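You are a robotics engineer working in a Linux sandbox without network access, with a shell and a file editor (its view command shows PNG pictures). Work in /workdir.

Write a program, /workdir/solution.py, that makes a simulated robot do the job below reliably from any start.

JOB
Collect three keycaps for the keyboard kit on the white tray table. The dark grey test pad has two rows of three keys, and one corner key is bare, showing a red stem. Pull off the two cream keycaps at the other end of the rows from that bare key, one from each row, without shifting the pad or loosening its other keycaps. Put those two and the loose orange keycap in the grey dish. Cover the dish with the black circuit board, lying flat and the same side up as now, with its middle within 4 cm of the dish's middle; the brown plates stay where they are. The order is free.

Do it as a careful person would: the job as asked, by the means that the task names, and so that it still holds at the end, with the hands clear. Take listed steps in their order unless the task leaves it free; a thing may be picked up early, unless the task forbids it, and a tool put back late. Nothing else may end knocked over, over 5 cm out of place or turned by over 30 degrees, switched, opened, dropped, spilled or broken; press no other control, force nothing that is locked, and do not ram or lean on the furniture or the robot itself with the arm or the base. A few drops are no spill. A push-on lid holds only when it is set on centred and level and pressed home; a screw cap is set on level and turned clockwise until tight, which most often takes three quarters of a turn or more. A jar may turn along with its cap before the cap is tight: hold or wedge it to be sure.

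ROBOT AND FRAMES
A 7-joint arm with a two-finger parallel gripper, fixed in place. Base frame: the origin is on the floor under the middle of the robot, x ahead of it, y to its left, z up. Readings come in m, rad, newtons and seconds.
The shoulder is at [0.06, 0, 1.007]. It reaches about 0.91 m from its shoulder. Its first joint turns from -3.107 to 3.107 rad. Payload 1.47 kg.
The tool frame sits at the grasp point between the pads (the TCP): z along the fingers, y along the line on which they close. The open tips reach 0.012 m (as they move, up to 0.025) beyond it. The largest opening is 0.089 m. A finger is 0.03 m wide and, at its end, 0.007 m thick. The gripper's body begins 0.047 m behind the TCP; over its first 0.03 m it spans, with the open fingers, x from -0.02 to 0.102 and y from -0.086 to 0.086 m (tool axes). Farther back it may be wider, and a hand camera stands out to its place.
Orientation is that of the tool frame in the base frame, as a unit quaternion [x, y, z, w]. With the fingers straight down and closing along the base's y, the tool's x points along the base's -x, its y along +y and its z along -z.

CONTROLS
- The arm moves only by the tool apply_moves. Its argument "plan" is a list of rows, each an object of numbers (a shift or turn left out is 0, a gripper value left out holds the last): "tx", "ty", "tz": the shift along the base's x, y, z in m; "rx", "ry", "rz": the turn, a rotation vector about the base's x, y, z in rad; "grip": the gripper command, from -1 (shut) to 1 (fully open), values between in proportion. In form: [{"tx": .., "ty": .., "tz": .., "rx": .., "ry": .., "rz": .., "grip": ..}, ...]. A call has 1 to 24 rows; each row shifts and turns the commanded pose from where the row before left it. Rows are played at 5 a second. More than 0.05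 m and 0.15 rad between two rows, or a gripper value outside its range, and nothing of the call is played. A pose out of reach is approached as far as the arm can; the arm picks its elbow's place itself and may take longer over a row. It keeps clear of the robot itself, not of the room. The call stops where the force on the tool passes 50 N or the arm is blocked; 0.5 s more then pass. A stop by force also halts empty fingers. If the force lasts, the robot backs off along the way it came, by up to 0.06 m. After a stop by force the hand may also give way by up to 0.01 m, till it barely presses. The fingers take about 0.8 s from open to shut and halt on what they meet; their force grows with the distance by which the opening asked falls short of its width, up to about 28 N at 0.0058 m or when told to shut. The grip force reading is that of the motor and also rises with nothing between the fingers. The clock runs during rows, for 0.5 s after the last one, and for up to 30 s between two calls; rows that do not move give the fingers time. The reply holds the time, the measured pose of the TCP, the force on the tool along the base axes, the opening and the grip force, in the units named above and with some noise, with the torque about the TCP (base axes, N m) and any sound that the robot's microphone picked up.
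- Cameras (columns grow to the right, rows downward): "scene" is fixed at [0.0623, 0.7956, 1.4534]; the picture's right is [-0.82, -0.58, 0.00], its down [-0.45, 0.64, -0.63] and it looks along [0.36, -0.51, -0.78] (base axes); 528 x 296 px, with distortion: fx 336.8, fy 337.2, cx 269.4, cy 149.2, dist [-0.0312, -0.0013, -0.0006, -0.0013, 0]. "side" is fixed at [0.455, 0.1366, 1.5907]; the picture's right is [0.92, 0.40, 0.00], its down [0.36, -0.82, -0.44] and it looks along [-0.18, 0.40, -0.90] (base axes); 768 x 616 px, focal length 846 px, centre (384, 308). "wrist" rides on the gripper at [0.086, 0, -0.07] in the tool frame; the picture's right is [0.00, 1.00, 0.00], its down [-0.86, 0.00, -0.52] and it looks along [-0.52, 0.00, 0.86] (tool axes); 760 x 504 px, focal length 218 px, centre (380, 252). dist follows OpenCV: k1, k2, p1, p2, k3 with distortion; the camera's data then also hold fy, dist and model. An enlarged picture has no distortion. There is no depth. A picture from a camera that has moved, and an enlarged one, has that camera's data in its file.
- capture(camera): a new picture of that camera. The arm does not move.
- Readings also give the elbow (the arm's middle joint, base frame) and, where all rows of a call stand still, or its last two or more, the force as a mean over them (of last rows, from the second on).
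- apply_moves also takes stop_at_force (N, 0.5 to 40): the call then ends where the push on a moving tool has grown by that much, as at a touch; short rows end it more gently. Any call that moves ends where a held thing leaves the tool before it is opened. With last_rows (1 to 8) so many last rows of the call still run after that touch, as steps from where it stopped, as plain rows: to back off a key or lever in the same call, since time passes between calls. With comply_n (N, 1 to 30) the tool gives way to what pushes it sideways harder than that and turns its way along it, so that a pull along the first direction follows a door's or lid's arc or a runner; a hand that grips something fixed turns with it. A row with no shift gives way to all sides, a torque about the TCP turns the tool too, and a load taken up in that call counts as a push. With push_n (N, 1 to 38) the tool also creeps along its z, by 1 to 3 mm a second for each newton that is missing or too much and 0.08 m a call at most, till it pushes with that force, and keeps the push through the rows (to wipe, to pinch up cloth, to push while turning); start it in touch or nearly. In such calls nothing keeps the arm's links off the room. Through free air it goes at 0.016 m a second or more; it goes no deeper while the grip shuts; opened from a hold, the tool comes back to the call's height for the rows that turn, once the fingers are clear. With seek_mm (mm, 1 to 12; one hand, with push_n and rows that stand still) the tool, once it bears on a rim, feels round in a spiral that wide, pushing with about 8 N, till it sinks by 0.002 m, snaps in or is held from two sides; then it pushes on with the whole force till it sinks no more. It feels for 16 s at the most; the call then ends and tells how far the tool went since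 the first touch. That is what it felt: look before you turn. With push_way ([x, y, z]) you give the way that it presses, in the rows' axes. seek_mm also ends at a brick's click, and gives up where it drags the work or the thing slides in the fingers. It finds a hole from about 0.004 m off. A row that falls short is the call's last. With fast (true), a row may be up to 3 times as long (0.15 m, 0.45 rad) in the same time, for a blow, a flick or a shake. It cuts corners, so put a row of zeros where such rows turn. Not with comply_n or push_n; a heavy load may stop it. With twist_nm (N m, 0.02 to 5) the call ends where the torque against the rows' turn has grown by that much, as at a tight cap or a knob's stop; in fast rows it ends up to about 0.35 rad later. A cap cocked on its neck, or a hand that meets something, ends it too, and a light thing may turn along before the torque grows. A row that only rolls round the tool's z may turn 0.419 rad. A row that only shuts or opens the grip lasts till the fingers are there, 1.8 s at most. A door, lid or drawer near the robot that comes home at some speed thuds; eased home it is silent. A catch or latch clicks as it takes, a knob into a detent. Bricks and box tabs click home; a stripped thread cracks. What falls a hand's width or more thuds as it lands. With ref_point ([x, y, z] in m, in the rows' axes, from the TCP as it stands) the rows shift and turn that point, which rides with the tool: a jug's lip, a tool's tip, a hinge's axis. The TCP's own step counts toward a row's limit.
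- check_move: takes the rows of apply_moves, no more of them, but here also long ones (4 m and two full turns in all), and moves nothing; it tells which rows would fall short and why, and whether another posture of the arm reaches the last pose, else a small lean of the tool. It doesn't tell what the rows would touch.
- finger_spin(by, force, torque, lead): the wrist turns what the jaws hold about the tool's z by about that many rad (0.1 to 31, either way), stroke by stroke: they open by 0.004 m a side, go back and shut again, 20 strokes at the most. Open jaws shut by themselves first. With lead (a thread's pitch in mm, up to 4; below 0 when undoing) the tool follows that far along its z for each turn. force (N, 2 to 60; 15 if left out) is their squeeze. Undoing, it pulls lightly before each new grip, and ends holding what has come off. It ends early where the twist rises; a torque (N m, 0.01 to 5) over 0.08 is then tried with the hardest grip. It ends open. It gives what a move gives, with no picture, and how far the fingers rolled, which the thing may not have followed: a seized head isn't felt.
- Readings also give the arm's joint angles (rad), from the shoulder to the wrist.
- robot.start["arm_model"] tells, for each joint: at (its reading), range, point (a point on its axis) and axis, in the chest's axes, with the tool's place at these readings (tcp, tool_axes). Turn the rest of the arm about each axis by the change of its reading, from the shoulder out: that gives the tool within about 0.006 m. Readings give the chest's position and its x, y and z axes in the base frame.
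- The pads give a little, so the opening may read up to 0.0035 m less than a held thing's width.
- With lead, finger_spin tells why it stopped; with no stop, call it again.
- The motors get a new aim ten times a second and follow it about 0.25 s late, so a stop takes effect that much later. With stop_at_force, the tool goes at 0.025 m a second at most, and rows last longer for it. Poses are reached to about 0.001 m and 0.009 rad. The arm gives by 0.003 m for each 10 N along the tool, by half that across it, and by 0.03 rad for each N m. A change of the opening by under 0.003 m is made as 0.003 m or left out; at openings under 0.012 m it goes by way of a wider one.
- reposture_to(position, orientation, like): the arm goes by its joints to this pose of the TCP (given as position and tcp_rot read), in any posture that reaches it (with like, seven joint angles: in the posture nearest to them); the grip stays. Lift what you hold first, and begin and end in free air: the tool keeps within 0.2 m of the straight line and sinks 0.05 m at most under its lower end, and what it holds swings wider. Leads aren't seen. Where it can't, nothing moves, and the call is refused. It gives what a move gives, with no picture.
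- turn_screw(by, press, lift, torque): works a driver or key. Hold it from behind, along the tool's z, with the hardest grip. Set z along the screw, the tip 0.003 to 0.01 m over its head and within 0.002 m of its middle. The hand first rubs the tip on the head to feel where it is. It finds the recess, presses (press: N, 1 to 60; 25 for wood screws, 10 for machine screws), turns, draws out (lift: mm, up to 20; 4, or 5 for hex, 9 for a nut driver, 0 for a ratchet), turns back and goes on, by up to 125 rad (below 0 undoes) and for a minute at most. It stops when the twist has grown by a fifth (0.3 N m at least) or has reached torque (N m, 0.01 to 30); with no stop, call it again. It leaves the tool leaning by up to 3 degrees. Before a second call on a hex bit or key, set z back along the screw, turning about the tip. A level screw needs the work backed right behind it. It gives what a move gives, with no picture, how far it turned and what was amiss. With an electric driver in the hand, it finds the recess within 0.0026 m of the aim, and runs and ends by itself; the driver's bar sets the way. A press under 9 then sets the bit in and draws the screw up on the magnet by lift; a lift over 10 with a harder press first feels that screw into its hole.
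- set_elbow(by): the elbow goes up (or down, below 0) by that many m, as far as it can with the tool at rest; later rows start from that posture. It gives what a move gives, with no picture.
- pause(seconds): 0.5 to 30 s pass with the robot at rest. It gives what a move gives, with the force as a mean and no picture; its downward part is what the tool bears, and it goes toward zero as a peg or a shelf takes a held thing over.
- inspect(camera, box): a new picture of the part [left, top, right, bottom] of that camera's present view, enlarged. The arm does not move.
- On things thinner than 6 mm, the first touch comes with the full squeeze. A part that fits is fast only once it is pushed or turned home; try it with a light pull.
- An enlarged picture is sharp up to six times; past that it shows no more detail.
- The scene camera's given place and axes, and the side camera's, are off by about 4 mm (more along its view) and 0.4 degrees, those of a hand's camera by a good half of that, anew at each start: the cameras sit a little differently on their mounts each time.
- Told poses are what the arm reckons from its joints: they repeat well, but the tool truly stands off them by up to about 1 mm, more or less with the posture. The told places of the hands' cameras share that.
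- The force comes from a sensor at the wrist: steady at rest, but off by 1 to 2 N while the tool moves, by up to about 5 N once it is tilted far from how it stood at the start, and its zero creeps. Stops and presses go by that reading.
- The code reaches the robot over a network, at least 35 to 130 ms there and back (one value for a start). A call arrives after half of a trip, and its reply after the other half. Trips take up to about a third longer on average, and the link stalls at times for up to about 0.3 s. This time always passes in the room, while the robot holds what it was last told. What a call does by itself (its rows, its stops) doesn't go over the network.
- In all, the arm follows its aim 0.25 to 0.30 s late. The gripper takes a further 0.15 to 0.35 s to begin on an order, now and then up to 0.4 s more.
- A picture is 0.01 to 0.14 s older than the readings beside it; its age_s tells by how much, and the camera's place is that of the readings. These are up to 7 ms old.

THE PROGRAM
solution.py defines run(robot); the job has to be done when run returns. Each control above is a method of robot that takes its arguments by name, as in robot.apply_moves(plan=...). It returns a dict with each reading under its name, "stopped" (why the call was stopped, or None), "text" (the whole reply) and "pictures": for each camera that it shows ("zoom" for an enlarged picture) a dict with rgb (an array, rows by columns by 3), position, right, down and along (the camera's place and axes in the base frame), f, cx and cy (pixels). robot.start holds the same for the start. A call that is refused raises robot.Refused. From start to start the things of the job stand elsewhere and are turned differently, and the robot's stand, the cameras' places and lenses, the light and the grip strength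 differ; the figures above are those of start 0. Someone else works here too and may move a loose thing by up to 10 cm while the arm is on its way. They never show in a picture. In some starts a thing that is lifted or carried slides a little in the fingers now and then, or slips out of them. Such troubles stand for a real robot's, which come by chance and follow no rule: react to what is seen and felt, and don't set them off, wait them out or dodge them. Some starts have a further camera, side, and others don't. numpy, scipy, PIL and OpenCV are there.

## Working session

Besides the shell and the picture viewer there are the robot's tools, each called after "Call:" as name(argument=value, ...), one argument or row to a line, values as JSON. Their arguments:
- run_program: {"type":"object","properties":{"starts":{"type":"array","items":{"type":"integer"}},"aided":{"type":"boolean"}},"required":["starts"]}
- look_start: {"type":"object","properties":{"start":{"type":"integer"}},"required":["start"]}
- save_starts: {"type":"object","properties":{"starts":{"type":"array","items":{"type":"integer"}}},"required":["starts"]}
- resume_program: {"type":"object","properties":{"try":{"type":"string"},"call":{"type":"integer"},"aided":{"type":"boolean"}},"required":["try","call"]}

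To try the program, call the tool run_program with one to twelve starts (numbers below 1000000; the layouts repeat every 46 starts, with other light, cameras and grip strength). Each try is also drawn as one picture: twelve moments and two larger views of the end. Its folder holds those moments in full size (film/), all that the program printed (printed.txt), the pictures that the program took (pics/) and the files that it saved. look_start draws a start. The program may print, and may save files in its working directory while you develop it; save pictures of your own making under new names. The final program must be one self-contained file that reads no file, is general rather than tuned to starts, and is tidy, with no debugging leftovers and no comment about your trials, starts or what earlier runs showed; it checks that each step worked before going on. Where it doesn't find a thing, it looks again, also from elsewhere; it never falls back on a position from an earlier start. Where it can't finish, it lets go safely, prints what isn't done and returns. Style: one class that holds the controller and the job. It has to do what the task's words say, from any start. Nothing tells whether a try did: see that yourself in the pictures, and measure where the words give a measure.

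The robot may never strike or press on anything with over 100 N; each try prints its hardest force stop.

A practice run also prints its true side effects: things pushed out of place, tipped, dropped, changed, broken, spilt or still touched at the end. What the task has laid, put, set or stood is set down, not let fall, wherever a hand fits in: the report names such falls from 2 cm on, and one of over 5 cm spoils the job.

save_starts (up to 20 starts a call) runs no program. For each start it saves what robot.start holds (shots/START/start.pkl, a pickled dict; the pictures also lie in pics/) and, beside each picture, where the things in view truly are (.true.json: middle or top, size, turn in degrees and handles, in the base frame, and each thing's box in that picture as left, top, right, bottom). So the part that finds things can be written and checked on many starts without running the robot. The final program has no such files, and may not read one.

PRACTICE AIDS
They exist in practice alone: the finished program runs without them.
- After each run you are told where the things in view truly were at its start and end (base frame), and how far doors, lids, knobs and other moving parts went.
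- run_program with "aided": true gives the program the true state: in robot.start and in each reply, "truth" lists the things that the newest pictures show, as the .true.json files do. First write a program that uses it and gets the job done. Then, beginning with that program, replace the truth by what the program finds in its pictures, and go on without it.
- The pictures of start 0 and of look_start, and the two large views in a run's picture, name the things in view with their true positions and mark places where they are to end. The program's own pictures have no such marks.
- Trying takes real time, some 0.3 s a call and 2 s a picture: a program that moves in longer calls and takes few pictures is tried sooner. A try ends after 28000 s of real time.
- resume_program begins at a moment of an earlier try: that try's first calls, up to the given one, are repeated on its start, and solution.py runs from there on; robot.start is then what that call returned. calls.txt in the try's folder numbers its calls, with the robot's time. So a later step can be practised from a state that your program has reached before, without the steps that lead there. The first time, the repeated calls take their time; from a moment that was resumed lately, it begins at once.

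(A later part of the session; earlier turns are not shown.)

```bash
cd /workdir; ls; ls dev | head -100; wc -l dev/sol.py; sed -n 1,330p dev/sol.py
```

```text
__pycache__
dev
pics
runs
shots
solution.py
start0
base.py
build.sh
capx.py
collect.py
common.py
dat.py
e1.py
e2.py
e3.py
e4.py
e_board.py
e_z.py
ed.py
exp1.py
exph.py
fix.pkl
hook.py
lg.sh
m.png
m2.png
m3.png
mont.py
o.png
off.py
pulls.sh
side0.png
side1.png
side2.png
sol.py
sol_v1.py
sol_v2.py
sol_v3.py
sol_v4.py
sol_v5.py
sol_v6.py
sol_v7.py
t1.py
t2.py
t3.py
t4.py
t5.py
t_dish.py
vis.py
x1.py
x2.py
x3.py
x4.py
x5.py
x6.py
x7.py
x8.py
x9.py
1533 dev/sol.py
"""Collect three keycaps in the grey dish and cover the dish with the circuit board."""
import re

import cv2
import numpy as np
from scipy.ndimage import gaussian_filter, gaussian_filter1d
from scipy.optimize import least_squares, minimize
from scipy.spatial.transform import Rotation

UP = np.array([0.0, 0.0, 1.0])
FINGERS_DOWN = Rotation.from_quat([0, 1, 0, 0])
FULL_OPENING = 0.0888
FINGER_WIDTH, FINGER_THICKNESS = 0.030, 0.007

# Shapes in metres, each in its own frame. Heights count from the tray's floor.
TRAY_HALF, TRAY_RIM_WIDTH, TRAY_RIM_HEIGHT = np.array([0.190, 0.245]), 0.012, 0.015
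DISH_HALF, DISH_WALL, DISH_HEIGHT, DISH_FLOOR = np.array([0.056, 0.046]), 0.007, 0.018, 0.004
BOARD_WIDTH, BOARD_THICKNESS, BOARD_HEIGHT = 0.076, 0.0016, 0.0076
BOARD_OUTLINE = np.array([
    (93.3, -38), (93.3, -20.3), (89, -20.3), (89, -0.5), (79.8, -0.5), (79.8, 18.3), (51, 18.3),
    (51, 38), (-66, 38), (-66, 18.8), (-51.7, 11.5), (-51.7, -0.3), (-79.5, -0.3),
    (-79.5, -19.5), (-93.3, -19.5), (-93.3, -38)]) / 1000
# Places where the board can be pinched: how far along it, and how wide it is there.
BOARD_GRIPS = ([(along, BOARD_WIDTH) for along in np.arange(-0.045, 0.036, 0.004)]
               + [(0.069, 0.0563), (0.073, 0.0563), (0.077, 0.0563), (-0.07, 0.0377), (-0.076, 0.0377), (-0.097, 0.0185)])
PLATES_HALF, PLATES_HEIGHT = np.array([0.095, 0.043]), 0.006
PLATES_OUTLINE = np.array([(92.5, -41.5), (92.5, 22.3), (49.5, 22.3), (49.5, 42), (-68.5, 42),
                           (-68.5, 1.8), (-95.5, 1.8), (-95.5, -41.5)]) / 1000
CAP_WIDTH, CAP_TOP_WIDTH, CAP_HEIGHT = 0.018, 0.014, 0.009
CAP_CORNERS = np.array([(x * width, y * width, z) for width, z in (
    (CAP_WIDTH, -CAP_HEIGHT), (CAP_TOP_WIDTH, CAP_HEIGHT)) for x, y in ((1, 1), (-1, 1), (-1, -1), (1, -1))]) / 2
CAP_FACES = np.array([(3, 2, 1, 0), (4, 5, 6, 7), (0, 1, 5, 4), (1, 2, 6, 5), (2, 3, 7, 6), (3, 0, 4, 7)])
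CAP_TURNS = Rotation.from_euler("zxz", [(0, tilt, yaw) for tilt in (0, 180) for yaw in range(0, 90, 5)] + [
    (roll, tilt, yaw) for roll in (0, 22, 45, 68) for tilt in (25, 50, 75, 102, 125, 150)
    for yaw in range(0, 360, 12)], degrees=True).as_matrix()

# The pad's frame lies amid the key tops, with x along the rows towards the bare key.
KEY_PITCH, KEY_HEIGHT, PAD_HEIGHT = 0.01905, 0.0135, 0.0165
SWITCH_WIDTH, SWITCH_HEIGHT = 0.0156, 0.0055
PAD_HALF, PAD_MIDDLE = np.array([0.05, 0.05]), np.array([0.0, 0.0255, 0.0])
END_KEYS = np.array([(-1, -0.5), (-1, 0.5)]) * KEY_PITCH
OTHER_KEYS = np.array([(0, -0.5), (0, 0.5), (1, 0.5)]) * KEY_PITCH
BARE_KEY, KEYS_HALF = np.array([1, -0.5]) * KEY_PITCH, np.array([1.5, 1]) * KEY_PITCH
LOOSE_RISE, LEAN = 0.002, np.radians(28)
LEAD_MIDDLE, LEAD_HALF, LEAD_HEIGHT = np.array([0.005, 0.14, 0.0]), np.array([0.03, 0.06]), 0.052


class KeycapJob:
    """The controller, the vision and the steps of the job."""

    def __init__(self, robot):
        self.robot = robot
        self.reading = robot.start
        wrist = self.as_view(robot.start["pictures"]["wrist"])
        self.mount = (self.rotation.inv().apply(wrist["position"] - self.position),
                      self.rotation.inv().as_matrix() @ self.view_axes(wrist))
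        self.lens = {key: wrist[key] for key in ("f", "cx", "cy")}
        self.picture_size = wrist["rgb"].shape[1::-1]
        self.camera_fix = np.zeros(6)
        self.level = None
        self.tray = self.plates = self.board = self.dish = self.dish_home = self.pad = None
        self.grasp = self.free_force = self.stem_area = None
        self.capped, self.pad_is_whole, self.loose_caps = list(END_KEYS), True, 0
        self.asked = FULL_OPENING
        self.in_dish, self.losses = [], []

    # ------------------------------------------------------------------ geometry

    @staticmethod
    def wrap(angle, period=2 * np.pi):
        return (angle + period / 2) % period - period / 2

    @staticmethod
    def yawed(angle):
        cos, sin = np.cos(angle), np.sin(angle)
        return np.array([[cos, -sin, 0], [sin, cos, 0], [0, 0, 1]])

    @staticmethod
    def yaw_of(axes):
        return np.arctan2(axes[1, 0], axes[0, 0])

    @staticmethod
    def tilt_of(axes):
        return np.arccos(np.clip(axes[2, 2], -1, 1))

    @staticmethod
    def lifted(points, height=0.0):
        """Plane points with a third coordinate."""
        points = np.asarray(points, float)[..., :2]
        return np.concatenate([points, np.full(points.shape[:-1] + (1,), height)], -1)

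    @staticmethod
    def rounded_box(half, radius):
        corners = []
        for quarter, sign in enumerate([(1, 1), (-1, 1), (-1, -1), (1, -1)]):
            angle = (quarter + np.linspace(0, 1, 4)) * np.pi / 2
            corners.append((half - radius) * sign + radius * np.c_[np.cos(angle), np.sin(angle)])
        return np.vstack(corners)

    @staticmethod
    def along_outline(outline, spacing):
        """Evenly spread points of an anticlockwise polygon and their outward normals."""
        points, normals = [], []
        for start, end in zip(outline, np.roll(outline, -1, 0)):
            side, length = end - start, np.linalg.norm(end - start)
            count = max(1, round(length / spacing))
            points.append(start + (np.arange(count)[:, None] + 0.5) / count * side)
            normals.append(np.tile([side[1] / length, -side[0] / length], (count, 1)))
        return np.vstack(points), np.vstack(normals)

    @staticmethod
    def box_distance(points, pose, half):
        """Distance from a rectangle as seen from above, negative inside it."""
        beyond = np.abs((points[..., :2] - pose[0][:2]) @ pose[1][:2, :2]) - half
        return np.linalg.norm(np.maximum(beyond, 0), axis=-1) + np.minimum(beyond.max(-1), 0)

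    @staticmethod
    def grid(middle, half, spacing, axes=np.eye(3)):
        steps = np.arange(-round(half / spacing), round(half / spacing) + 1) * spacing
        return middle + steps[None, :, None] * axes[:, 0] + steps[:, None, None] * axes[:, 1]

    @staticmethod
    def tip_reach(opening):
        """How far the fingertips stand beyond the TCP; they swing on links."""
        return np.sqrt(0.055 ** 2 - (opening / 2 - 0.009) ** 2) - 0.030039

    # -------------------------------------------------------------------- motion

    @property
    def position(self):
        return np.array(self.reading["position"])

    @property
    def rotation(self):
        return Rotation.from_quat(self.reading["tcp_rot"])

    @property
    def opening(self):
        return self.reading["gripper_width"]

    @property
    def heading(self):
        return self.yaw_of((self.rotation * FINGERS_DOWN.inv()).as_matrix())

    @property
    def tips(self):
        return self.position + self.rotation.apply(UP) * self.tip_reach(self.opening)

    @property
    def holding(self):
        return self.opening > self.asked + 0.0008 and self.reading["gripper_force"] > 1.5

    @staticmethod
    def tool(axes):
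        """Fingers down on a frame and closing along its y; the camera is on its -x side."""
        return Rotation.from_matrix(axes) * FINGERS_DOWN

    @staticmethod
    def row(shift=(0, 0, 0), turn=(0, 0, 0)):
        return dict(zip(("tx", "ty", "tz", "rx", "ry", "rz"), map(float, (*shift, *turn))))

    def take(self, reading):
        """Keep a reply, and count the caps that are heard to spring off or back on."""
        self.reading = reading
        for sound in re.findall("pop|snap", str(reading.get("heard"))):
            self.loose_caps += 1 if sound == "pop" else -1

    def play(self, rows, **options):
        """Play any number of rows. Returns why they were stopped, or None."""
        for first in range(0, len(rows), 24):
            self.take(self.robot.apply_moves(plan=rows[first:first + 24], **options))
            if self.reading["stopped"]:
                break
        return self.reading["stopped"]

    def set_opening(self, opening):
        command = float(np.clip(2 * opening / FULL_OPENING - 1, -1, 1))
        self.asked = opening
        self.play([{"grip": command}, self.row()])

    def force(self):
        """The mean force on the resting tool."""
        self.take(self.robot.pause(seconds=0.5))
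        return np.array(self.reading["mean force"])

    def overreach(self, position, pointing=-UP, margin=0.008):
        """How far a place lies beyond what the arm reaches with its fingers pointing so."""
        to_shoulder = self.shoulder() - position + 0.247 * pointing
        along = to_shoulder @ pointing
        return np.hypot(along, np.linalg.norm(to_shoulder - along * pointing) - 0.076) - 0.6488 + margin

    def shoulder(self):
        return np.array(self.robot.start["chest position"]) + [0.06, 0, 0]

    def within_reach(self, position):
        outward = self.lifted(position - self.shoulder())
        return position - outward / np.linalg.norm(outward) * max(self.overreach(position, margin=0.02), 0)

    def wrist_turn(self, position, heading):
        """The turn to a heading that keeps the last joint in its range, and what it costs."""
        before, after = (np.arctan2(*(place - self.shoulder())[1::-1])
                         for place in (self.position, position))
        joint = self.reading["joint angles"][6] + self.wrap(after - before)
        turns = self.wrap(heading - self.heading) + 2 * np.pi * np.arange(-1, 2)
        costs = np.abs(turns) + 60 * np.maximum(np.abs(joint - turns) - 2.85, 0)
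        return turns[np.argmin(costs)], costs.min()

    def easiest(self, position, axes, count=2):
        """Of a frame's equivalent turns about its z, the one the wrist takes most easily."""
        choices = [axes @ self.yawed(2 * np.pi * k / count) for k in range(count)]
        return min(choices, key=lambda choice: self.wrist_turn(position, self.yaw_of(choice))[1])

    def move(self, position, rotation=None, step=0.04, tolerance=0.003, guarded=False):
        """Go straight to a pose. Returns whether it was reached with no touch and nothing lost."""
        rotation = self.rotation if rotation is None else rotation
        heading = self.yaw_of((rotation * FINGERS_DOWN.inv()).as_matrix())
        held, free = self.holding, np.array(self.reading["ft_force"])
        for attempt in range(4):
            shift, change = position - self.position, rotation * self.rotation.inv()
            slack = tolerance if attempt < 2 else max(tolerance, 0.0015)
            if np.linalg.norm(shift) < slack and change.magnitude() < max(4 * slack, 0.01):
                return True
            turn = (self.wrist_turn(position, heading)[0] if change.magnitude() > 0.05
                    else self.wrap(heading - self.heading))
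            lean = (Rotation.from_rotvec(-turn * UP) * change).as_rotvec()
            count = int(max(np.linalg.norm(shift) / step,
                            (abs(turn) + np.linalg.norm(lean)) / 0.14)) + 1
            path = [Rotation.from_rotvec(turn * part * UP) * Rotation.from_rotvec(lean * part)
                    for part in np.linspace(0, 1, count + 1)]
            stop = self.play([self.row(shift / count, (after * before.inv()).as_rotvec())
                              for before, after in zip(path, path[1:])] + [self.row()],
                             **({"stop_at_force": 4.0} if guarded else {}))
            if self.met_something(stop) or (held and not self.holding):
                return False
            if (free - self.reading["ft_force"]) @ shift > 5 * np.linalg.norm(shift):
                return False
        return (np.linalg.norm(position - self.position) < 0.004
                and (rotation * self.rotation.inv()).magnitude() < 0.04)

    @staticmethod
    def met_something(stop):
        return bool(stop) and "left the tool" not in stop

    def pivot(self, point, turn, shift, count):
        """Turn the tool about a point and shift it, in several rows."""
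        arm, step, rows = point - self.position, Rotation.from_rotvec(turn / count), []
        for _ in range(count):
            rows.append(self.row(arm - step.apply(arm) + shift / count, turn / count))
            arm = step.apply(arm)
        self.play(rows)

    def travel(self, position, rotation, opening=0.06):
        """Go to a pose with an empty hand: up first, then set the fingers, and over everything."""
        height = max(self.level + 0.085, position[2])
        if self.position[2] < self.level + 0.08:
            self.move(self.within_reach(self.lifted(self.position, self.level + 0.085)))
        if opening != self.asked:
            self.set_opening(opening)
        arrived = self.move(self.within_reach(self.lifted(position, height)), rotation)
        return self.move(position, rotation) if position[2] < height else arrived

    def feel(self, direction, distance, step, force=3.0):
        """Advance until something is touched. Returns whether it was."""
        goal = self.position @ direction + distance
        for attempt in range(4):
            left = goal - self.position @ direction
            if left < step:
                break
            count = int(np.ceil(left / step))
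            stop = self.play([self.row(direction * left / count)] * count, stop_at_force=force)
            if self.met_something(stop):
                return True
            if not stop:
                break
        return False

    def touch_down(self, surface, normal=UP, doubt=0.004):
        """Lower the tips onto a surface. Returns how far above it they met something."""
        if not self.feel(-normal, (self.tips - surface) @ normal - doubt, 0.002):
            self.feel(-normal, 2 * doubt + 0.001, 0.0006)
        return (self.tips - surface) @ normal

    def feel_height(self, spot, axes, doubt=0.006):
        """Touch a surface with shut fingers. Returns how much higher it lies than thought."""
        normal, error = axes[:, 2], 0.0
        if self.travel(spot + (0.03 + self.tip_reach(0)) * normal, self.tool(self.easiest(spot, axes)), 0):
            error = self.touch_down(spot, normal, doubt) + 0.0002
            self.move(self.position + 0.03 * normal)
        return error if abs(error) < doubt else 0.0

    # ------------------------------------------------------------------ pictures

    @staticmethod
    def as_view(picture):
        view = {key: np.array(value) if isinstance(value, (list, tuple)) else value
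                for key, value in picture.items()}
        view["clear"] = np.ones(view["rgb"].shape[:2], np.uint8)
        return view

    @staticmethod
    def view_axes(view):
        return np.array([view["right"], view["down"], view["along"]]).T

    def corrected(self, view, fix):
        """A view with its camera shifted and turned, in the camera's own axes."""
        axes = self.view_axes(view)
        right, down, along = (axes @ Rotation.from_rotvec(fix[3:]).as_matrix()).T
        return dict(view, position=view["position"] + axes @ fix[:3],
                    right=right, down=down, along=along)

    def project(self, view, points):
        local = (points - view["position"]) @ self.view_axes(view)
        x, y = np.moveaxis(local[..., :2] / np.maximum(local[..., 2:], 0.005), -1, 0)
        if view.get("dist") is not None:
            k1, k2, p1, p2, k3 = view["dist"]
            square = np.minimum(x * x + y * y, 2.0)
            gain = 1 + k1 * square + k2 * square ** 2 + k3 * square ** 3
            x, y = (x * gain + 2 * p1 * x * y + p2 * (square + 2 * x * x),
                    y * gain + 2 * p2 * x * y + p1 * (square + 2 * y * y))
        return np.stack([view["f"] * x + view["cx"], view.get("fy", view["f"]) * y + view["cy"]], -1)

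    def onto_plane(self, view, pixels, pose):
        """Where the rays through pixels of an undistorted view meet a frame's xy plane."""
        rays = self.lifted((pixels - [view["cx"], view["cy"]]) / view["f"], 1.0)
        rays, eye = rays @ self.view_axes(view).T @ pose[1], (view["position"] - pose[0]) @ pose[1]
        return eye[..., :2] - rays[..., :2] * eye[..., 2:] / rays[..., 2:]

    def sample(self, view, points):
        """The colours at a table of points, and which of the points the view shows."""
        image = view["rgb"].astype(np.float32)
```

```bash
cd /workdir; sed -n 330,720p dev/sol.py
```

```text
        image = view["rgb"].astype(np.float32)
        pixels = (self.project(view, points) - 0.5).astype(np.float32)
        stride = np.median(np.linalg.norm(np.diff(pixels, axis=1), axis=-1))
        if stride > 1.3:
            image = cv2.GaussianBlur(image, (0, 0), 0.4 * min(stride, 4))
        return (cv2.remap(image, pixels, None, cv2.INTER_LINEAR, borderMode=cv2.BORDER_REPLICATE),
                cv2.remap(view["clear"], pixels, None, cv2.INTER_NEAREST) > 0)

    def hide(self, view, points):
        """Mark the part of a view behind a convex body as not seen."""
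        pixels = np.clip(self.project(view, points), -20000, 20000).astype(np.int32)
        cv2.fillConvexPoly(view["clear"], cv2.convexHull(pixels), 0)

    def look(self, point=None, radius=None):
        """A wrist picture, enlarged around a point if one is given, with the hand masked."""
        picture = None
        if point is not None:
            right, down, along = (self.rotation.as_matrix() @ self.mount[1]).T
            camera = dict(self.lens, right=right, down=down, along=along,
                          position=self.position + self.rotation.apply(self.mount[0]))
            box = self.zoom_box(camera, point, radius, self.picture_size)
            if box:
                picture = self.robot.inspect(camera="wrist", box=box)["pictures"]["zoom"]
        picture = picture or self.robot.capture(camera="wrist")["pictures"]["wrist"]
        view = self.corrected(self.as_view(picture), self.camera_fix)
        inner, tip = self.opening / 2 - 0.004, self.tip_reach(self.opening) + 0.004
        for side in (1, -1):
            finger = [(x, side * y, z) for x in (-0.019, 0.019) for y, z in (
                (inner, tip), (inner + 0.016, tip), (inner, -0.047), (inner + 0.045, -0.03))]
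            self.hide(view, self.position + self.rotation.apply(finger))
        body = [(x, y, z) for x, z in ((0.038, -0.047), (-0.02, -0.08)) for y in (-0.3, 0.3)]
        self.hide(view, self.position + self.rotation.apply(body))
        return view

    def zoom_box(self, camera, point, radius, size):
        pixels = self.project(camera, point + self.lifted(self.rounded_box(np.full(2, radius), radius)))
        low, high = np.clip(pixels.min(0), 0, size), np.clip(pixels.max(0), 0, size)
        return [int(value) for value in (*low, *high)] if (high - low).min() > 30 else None

    def fixed_views(self, point, radius):
        """Enlarged pictures of a place from whichever fixed cameras the room has."""
        for name, picture in self.robot.start["pictures"].items():
            if name != "wrist":
                camera = self.as_view(picture)
                box = self.zoom_box(camera, point, radius, camera["rgb"].shape[1::-1])
                if box:
                    yield self.as_view(self.robot.inspect(camera=name, box=box)["pictures"]["zoom"])

    def view_from_above(self, point, height, radius, axes=None, ahead=0.035):
        """Go over a point and look at it; with the fingers further ahead the view is steeper."""
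        axes = self.easiest(point, self.yawed(self.heading) if axes is None else axes)
        self.travel(self.within_reach(point + ahead * axes[:, 0] + height * UP), self.tool(axes))
        return self.look(point, radius)

    def surveys(self):
        """Wide pictures of the tray, each from another place."""
        middle, axes = self.tray
        near = np.sign((self.shoulder() - middle) @ axes[:, 1]) * axes[:, 1]
        axes = self.easiest(middle, axes)
        for across, nearer, height, turn in ((0.02, 0.12, 0.24, 0), (0.12, 0.08, 0.2, 0),
                                             (-0.02, 0.1, 0.24, np.pi), (0, -0.05, 0.18, np.pi / 2)):
            place = self.lifted(middle + across * axes[:, 0] + nearer * near, self.level + height)
            self.travel(self.within_reach(place), self.tool(axes @ self.yawed(turn)))
            view = self.look()
            if self.spot_tray(view, middle, 0.04):
                self.fit_tray(view)
            yield view

    # ------------------------------------------------------------------ outlines

    def match_outline(self, view, outline, middle, half, spacing, yaws, channel, sign, least_seen=0.75):
        """Search a level square for an outline. Returns its score and pose.

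        The sign is 1 for a shape darker than its ground, -1 for a lighter one, and 0 for a thin
        rim that may look either way.
        """
        points, normals = self.along_outline(outline, spacing / 2)
        radius = int(np.linalg.norm(outline, axis=1).max() / spacing) + 2
        places = self.grid(middle, half + radius * spacing, spacing)
        image, seen = self.sample(view, places)
        shade = gaussian_filter(np.log(image[..., channel] + 10), 0.7 if sign else 0.3)
        slope = (cv2.Sobel(shade, -1, 1, 0) + 1j * cv2.Sobel(shade, -1, 0, 1)) / 8
        seen = cv2.erode(seen.astype(np.float32), np.ones((5, 5), np.uint8))
        if sign:
            slope = sign * seen * slope / np.hypot(np.abs(slope), 0.1)
        else:
            sharp = slope * seen - gaussian_filter(slope * seen, 1.5)
            slope = seen * gaussian_filter(sharp ** 2, 0.8) / (gaussian_filter(np.abs(sharp) ** 2, 0.8) + 0.0002)
        fields = [slope.real.astype(np.float32), slope.imag.astype(np.float32), seen]
        best = (-1.0, None)
        for yaw in yaws:
            axes = self.yawed(yaw)
            columns, rows = (np.round(points @ axes[:2, :2].T / spacing).astype(int) + radius).T
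            facing = (normals @ [1, 1j] * np.exp(1j * yaw)) ** (1 if sign else 2)
            sums = []
            for field, weights in zip(fields, (facing.real, facing.imag, 1.0)):
                kernel = np.zeros((2 * radius + 1,) * 2, np.float32)
                np.add.at(kernel, (rows, columns), weights / len(points))
                sums.append(cv2.matchTemplate(field, kernel, cv2.TM_CCORR))
            scores = (sums[0] + sums[1]) / np.maximum(sums[2], least_seen)
            row, column = np.unravel_index(np.argmax(scores), scores.shape)
            if scores[row, column] > best[0]:
                best = (float(scores[row, column]), (places[row + radius, column + radius], axes))
        return best

    def find_edges(self, view, pose, points, normals, reach, channel, sign, thickness):
        """The sharpest step across an outline near each of its points, as pixels."""
        middle, axes = pose
        pixel = np.linalg.norm(middle - view["position"]) / view["f"]
        offsets = np.linspace(-reach, reach, 41)
        facing = ((((view["position"] - middle) @ axes)[:2] - points) * normals).sum(1) > 0
        points = np.c_[points, -thickness * facing]
        across = self.lifted(normals)
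        image, seen = self.sample(
            view, middle + (points[:, None] + offsets[:, None] * across[:, None]) @ axes.T)
        shade = sign * image[..., channel]
        blur = max(1.0, 0.7 * pixel / (offsets[1] - offsets[0]))
        slope = gaussian_filter1d(shade, blur, axis=1, order=1)
        relative = slope / (gaussian_filter1d(image[..., channel], blur, axis=1) + 10) ** 1.3
        peak = np.argmax((relative * np.exp(-0.5 * (offsets / reach) ** 2))[:, 3:-3], 1) + 3
        index, around = np.arange(len(points)), peak[:, None] + np.arange(-3, 4)
        weights = np.maximum(slope[index[:, None], around], 1e-6) ** 2
        found = points + across * ((weights * offsets[around]).sum(1) / weights.sum(1))[:, None]
        outer, inner = (image[index, np.clip(peak + k, 0, 40), channel] + 10 for k in (8, -8))
        good = seen.all(1) & ((outer / inner) ** sign > 1.2)
        pixels = self.project(view, middle + found[good] @ axes.T)
        return pixels, points[good], normals[good], seen.all(1).sum()

    def fit_outline(self, views, outline, pose, channel, sign, thickness, freedom):
        """Fit a pose to the edges in views, given how freely it may shift and turn.

        Returns the share of the visible outline that agrees, and the pose.
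        """
        points, normals = self.along_outline(outline, 0.003)
        pixel = np.linalg.norm(pose[0] - views[0]["position"]) / views[0]["f"]
        for reach in np.maximum([0.008, 0.004, 0.002, 0.002], 2.5 * pixel):
            edges = [self.find_edges(view, pose, points, normals, reach, channel, sign, thickness)
                     for view in views]
            if sum(len(edge[0]) for edge in edges) < 20:
                return 0.0, pose

            def moved(change):
                return pose[0] + change[:3], Rotation.from_rotvec(change[3:]).as_matrix() @ pose[1]

            def misfit(change):
                middle, axes = moved(change)
                gaps = []
                for view, (pixels, model, across, _) in zip(views, edges):
                    planes = (middle + model[:, 2:] * axes[:, 2], axes)
                    gaps.append(((self.onto_plane(view, pixels, planes) - model[:, :2]) * across).sum(1))
                return np.r_[np.concatenate(gaps) / (0.15 * reach), change / freedom]

            fit = least_squares(misfit, np.zeros(6), loss="cauchy", x_scale=[0.001] * 3 + [0.01] * 3)
            pose = moved(fit.x)
        return (np.abs(fit.fun[:-6]) < 2.5).sum() / sum(edge[3] for edge in edges), pose

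    # ------------------------------------------------------ tray, board and dish

    def spot_board(self, view, middle, half, spacing, heights, yaws=np.radians(np.arange(0, 360, 4))):
        """The board's rough pose in a view, searched at several heights, and its score."""
        return max((self.match_outline(view, BOARD_OUTLINE, self.lifted(middle, height), half, spacing,
                                       yaws, 0, 1, 0.5 if self.dish else 0.75)
                    for height in heights), key=lambda match: match[0])

    def fit_board(self, views, pose, may_tilt=False):
        tilt = 1.0 if may_tilt else 1e-5
        return self.fit_outline(views, BOARD_OUTLINE, pose, 0, 1, BOARD_THICKNESS,
                                np.array([1, 1, 0.05, tilt, tilt, 1]))

    def board_sightings(self):
        """Places that may hold the board: first by the start pictures, then all round."""
        heights = self.position[2] - np.array([0.31, 0.25, 0.19])
        matches = [self.spot_board(self.as_view(picture), self.shoulder(), 0.8, 0.005, heights)
                   for picture in self.robot.start["pictures"].values()]
        for score, pose in sorted(matches, key=lambda match: -match[0]):
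            if score > 0.65:
                yield pose[0]
        start = np.arctan2(*(self.position - self.shoulder())[1::-1])
        for turn in (0, 0.6, 1.2, 0.3, -0.6, -1.2):
            yield self.lifted(self.shoulder() + 0.45 * self.yawed(start + turn)[:, 0], heights[1])

    def find_tray(self):
        """Find the board, and from it the tray and the height of its floor."""
        height = self.position[2]
        for place in self.board_sightings():
            self.move(self.within_reach(self.lifted(place, height)))
            view = self.look()
            score, pose = self.spot_board(view, place, 0.25, 0.004, place[2] + np.arange(-0.06, 0.07, 0.02))
            if score < 0.7:
                continue
            close = self.look(pose[0], 0.13)
            for _ in range(2):
                agreement, pose = self.fit_board([close], pose)
            if agreement < 0.7:
                continue
            self.board = self.plates = pose
            self.level = pose[0][2] - BOARD_HEIGHT
            if self.spot_tray(view, pose[0], 0.2):
                return True
        return False

    def spot_tray(self, view, middle, half):
        outline = self.rounded_box(TRAY_HALF, 0.012)
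        score, pose = self.match_outline(view, outline, self.lifted(middle, self.level + TRAY_RIM_HEIGHT),
                                         half, 0.004, np.radians(np.arange(0, 180, 2)), 2, -1, 0.6)
        if score > 0.45:
            self.tray = pose
        return score > 0.45

    def fit_tray(self, view):
        """Set the tray's rim right where a view shows it."""
        agreement, pose = self.fit_outline([view], self.rounded_box(TRAY_HALF, 0.012), self.tray, 2, -1, 0.0,
                                           np.array([0.003, 0.003, 1e-6, 1e-5, 1e-5, 0.002]))
        if agreement > 0.5:
            self.tray = pose

    def masked(self, view, *bodies):
        """A copy of a view in which the pad and any further convex bodies count as not seen."""
        view = dict(view, clear=view["clear"].copy())
        if self.pad:
            middle, axes = self.pad_case()
            corners = self.rounded_box(PAD_HALF + 0.003, 0.004)
            bodies += (middle + np.vstack([self.lifted(corners, z) for z in (0, -PAD_HEIGHT)]) @ axes.T,)
        for body in bodies:
            self.hide(view, body)
        return view

    def board_body(self, pose):
        return pose[0] + self.lifted(BOARD_OUTLINE * [1.03, 1.08]) @ pose[1].T

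    def beside_dish(self, view):
        """A view without the dish, whose shade is as dark as the board."""
        if self.dish is None:
            return view
        rim = self.dish_rim(self.dish)
        return self.masked(view, np.vstack([rim + 0.002 * UP, rim - DISH_HEIGHT * UP]))

    def spot_dish(self, view, middle, half, least_seen=0.75, yaws=np.radians(np.arange(0, 180, 3))):
        """The score and the pose of the dish's rim near a place in a view."""
        return self.match_outline(
            self.masked(view, self.board_body(self.board)), self.rounded_box(DISH_HALF, 0.01),
            self.lifted(middle, self.level + DISH_HEIGHT), half, 0.0015, yaws, 1, 0, least_seen)

    def dish_rim(self, pose):
        return pose[0] + self.lifted(self.along_outline(self.rounded_box(DISH_HALF, 0.01), 0.005)[0]) @ pose[1].T

    def dish_fits(self, pose):
        """Whether the dish could stand at a pose."""
        return self.clearance(self.dish_rim(pose), self.level, dish=False).min() > -0.008

    def track_dish(self, views, reach=0.13):
        """Follow the dish into the first of some views that shows it.

        Returns how far it lies from where it was last seen, or None if none does.
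        """
        middle, axes = self.dish
        for view in views:
            score, pose = self.spot_dish(view, middle, 0.009, 0.45, self.yaw_of(axes) + np.radians(np.arange(-6, 7, 2)))
            if score < 0.85 and reach:
                other_score, other = self.spot_dish(view, middle, reach, 0.6)
                if other_score > max(score + 0.05, 0.7) and self.dish_fits(other):
                    score, pose = other_score, other
            if score > 0.62:
                turn = self.wrap(self.yaw_of(pose[1]) - self.yaw_of(axes), np.pi)
                self.dish = pose[0], axes @ self.yawed(turn)
                return np.linalg.norm(pose[0] - middle) + 0.05 * abs(turn)
        return None

    def views_of_dish(self):
        """Pictures that need no move, as when something is held."""
        yield self.look()
        yield from self.fixed_views(self.dish[0], 0.2)

    def dish_sightings(self):
        """Places that may hold the dish: the last one, then those that wide pictures suggest."""
        if self.dish:
            yield self.dish
        for view in self.surveys():
            score, pose = self.spot_dish(view, self.tray[0], 0.2)
            if score > 0.6 and self.dish_fits(pose):
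                yield pose

    def find_dish(self):
        """Find the dish with a free hand and see what it holds. Returns whether it was found."""
        for self.dish in self.dish_sightings():
            for _ in range(3):
                view = self.view_from_above(self.dish[0], 0.09, 0.085, ahead=0.055)
                drift = self.track_dish([view])
                if drift is None:
                    break
                if drift < 0.015:
                    middle, axes = self.dish
                    self.dish_home = middle if self.dish_home is None else self.dish_home
                    self.in_dish = [((centre - middle) @ axes, axes.T @ turn)
                                    for _, centre, turn in self.spot_caps(view, middle, 0.06, self.lies_in_dish, 0.56)]
                    return True
        return False

    def lies_in_dish(self, place):
        return self.box_distance(place, self.dish, DISH_HALF) < -0.008

    def caps_in_dish(self):
        middle, axes = self.dish
        return [(middle + axes @ centre, axes @ turn) for centre, turn in self.in_dish]

    def plan_nudge(self, points, margin):
        """The shortest push that takes the dish clear of some points: its length and its axes (y)."""
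        middle, frame = self.dish
        room = min(self.clearance(self.dish_rim(self.dish), self.level, dish=False).min(), 0.002) - 0.001
        for distance in np.arange(0.006, 0.036, 0.002):
            for axes in (frame @ self.yawed(quarter * np.pi / 2) for quarter in range(4)):
                pose = middle + distance * axes[:, 1], frame
                if (self.box_distance(points, pose, DISH_HALF).min() > margin + 0.002
                        and self.overreach(pose[0] + 0.04 * axes[:, 1] + 0.035 * UP, margin=0.003) < 0
                        and self.clearance(self.dish_rim(pose), self.level, dish=False).min() > room
                        and np.linalg.norm(pose[0] - self.dish_home) < max(
                            0.035, np.linalg.norm(middle - self.dish_home) + 0.02)):
                    return distance, axes
        return None

    def make_room(self, points, margin):
        """Ease the dish aside from within if it stands where the fingers have to go.

        Returns whether it did so.
        """
        plan = self.box_distance(points, self.dish, DISH_HALF).min() < margin and self.plan_nudge(points, margin)
        if not plan:
            return False
        distance, axes = plan
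        wall = np.abs(axes[:, 1] @ self.dish[1][:, :2]) @ DISH_HALF
        caps = [cap[0] for cap in self.caps_in_dish()]
        start = max((self.dish[0] + (wall - 0.016) * axes[:, 1] + offset * axes[:, 0] - 0.006 * UP
                     for offset in (0, -0.006, 0.006, -0.012, 0.012)), key=lambda place: min(
            self.clearance(place + self.finger_prints(0) @ axes.T, self.level + DISH_FLOOR, caps).min(), 0.001))
        start = start + self.tip_reach(0) * UP
        if (self.travel(start + 0.015 * UP, self.tool(self.easiest(start, axes)), 0)
                and not self.feel(-UP, self.position[2] - start[2], 0.0015, 2.0)):
            self.feel(axes[:, 1], distance + 0.016 - FINGER_THICKNESS - 0.002, 0.003)
            self.move(self.position - 0.004 * axes[:, 1], tolerance=0.002)
        self.move(self.position + 0.03 * UP, step=0.01)
        self.find_dish()
        return True

    # ------------------------------------------------------------------- the pad

    @staticmethod
    def redness(image):
        red, green, blue = np.moveaxis(np.log(image + 6), -1, 0)
        return red - np.maximum(green, blue) - 0.8 * np.abs(green - blue)

    def spot_pad(self, view):
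        """The pad's rough pose in a wide view, from a red stem beside light caps on a dark case."""
        spacing = 0.001
        places = self.grid(self.lifted(self.tray[0], self.level + PAD_HEIGHT + KEY_HEIGHT), 0.28, spacing)
        image, seen = self.sample(view, places)
        seen &= self.box_distance(places, self.tray, TRAY_HALF) < 0.02
        red = cv2.GaussianBlur(self.redness(image), (0, 0), 1.2) * seen
        shade = np.log(cv2.blur(image.mean(2), (7, 7)) + 10)
        case = np.array([(x, y) for x in np.arange(-0.03, 0.031, 0.01) for y in (0.028, 0.058)]
                        + [(x, y) for x in (-0.036, 0.036) for y in np.arange(-0.01, 0.03, 0.01)])
        turns = np.array([self.yawed(yaw) for yaw in np.radians(np.arange(0, 360, 3))])
        layout = np.einsum("aij,nj->ani", turns[:, :2, :2], np.vstack([OTHER_KEYS, case]) - BARE_KEY)
        best = (1.0, None)
        for row, column in np.argwhere((red == cv2.dilate(red, np.ones((9, 9)))) & (red > 0.25)):
            for nudge in self.grid(np.zeros(3), 0.002, 0.002).reshape(-1, 3):
                index = np.round((layout + nudge[:2]) / spacing).astype(int) + (column, row)
                index = np.clip(index, 0, len(shade) - 1)
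                caps, dark = np.split(shade[index[..., 1], index[..., 0]], [len(OTHER_KEYS)], 1)
                scores = ((caps.min(1) + caps.mean(1)) / 2 - np.percentile(dark, 90, axis=1)
                          + min(red[row, column], 0.5))
                if scores.max() > best[0]:
                    axes = turns[np.argmax(scores)]
                    best = (scores.max(), (places[row, column] + nudge - axes @ self.lifted(BARE_KEY), axes))
        return best[1]

    def find_legends(self, view):
        """The pixels of the digits that a view shows on the pad, and their keys."""
        spacing = 0.00015
        places = self.grid(self.pad[0], 0.042, spacing, self.pad[1])
        image, seen = self.sample(view, places)
        shade = cv2.GaussianBlur(image.mean(2), (0, 0), 1.0)
        paper = cv2.morphologyEx(shade, cv2.MORPH_CLOSE, cv2.getStructuringElement(cv2.MORPH_ELLIPSE, (17, 17)))
        ink = 1 - shade / (paper + 1)
        count, labels, stats, _ = cv2.connectedComponentsWithStats((ink > 0.22).astype(np.uint8))
        light, digits = np.percentile(paper, 90), []
        for label in range(1, count):
            width, height = stats[label, 2:4] * spacing
            if 0.0025 < width < 0.008 and 0.0045 < height < 0.009 and stats[label, 4] * spacing ** 2 > 4e-6:
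                blot = cv2.dilate((labels == label).astype(np.uint8), np.ones((5, 5), np.uint8)) > 0
                ground = paper[blot]
                if ground.min() > 0.6 * ground.max() and ground.mean() > 0.45 * light and seen[blot].all():
```

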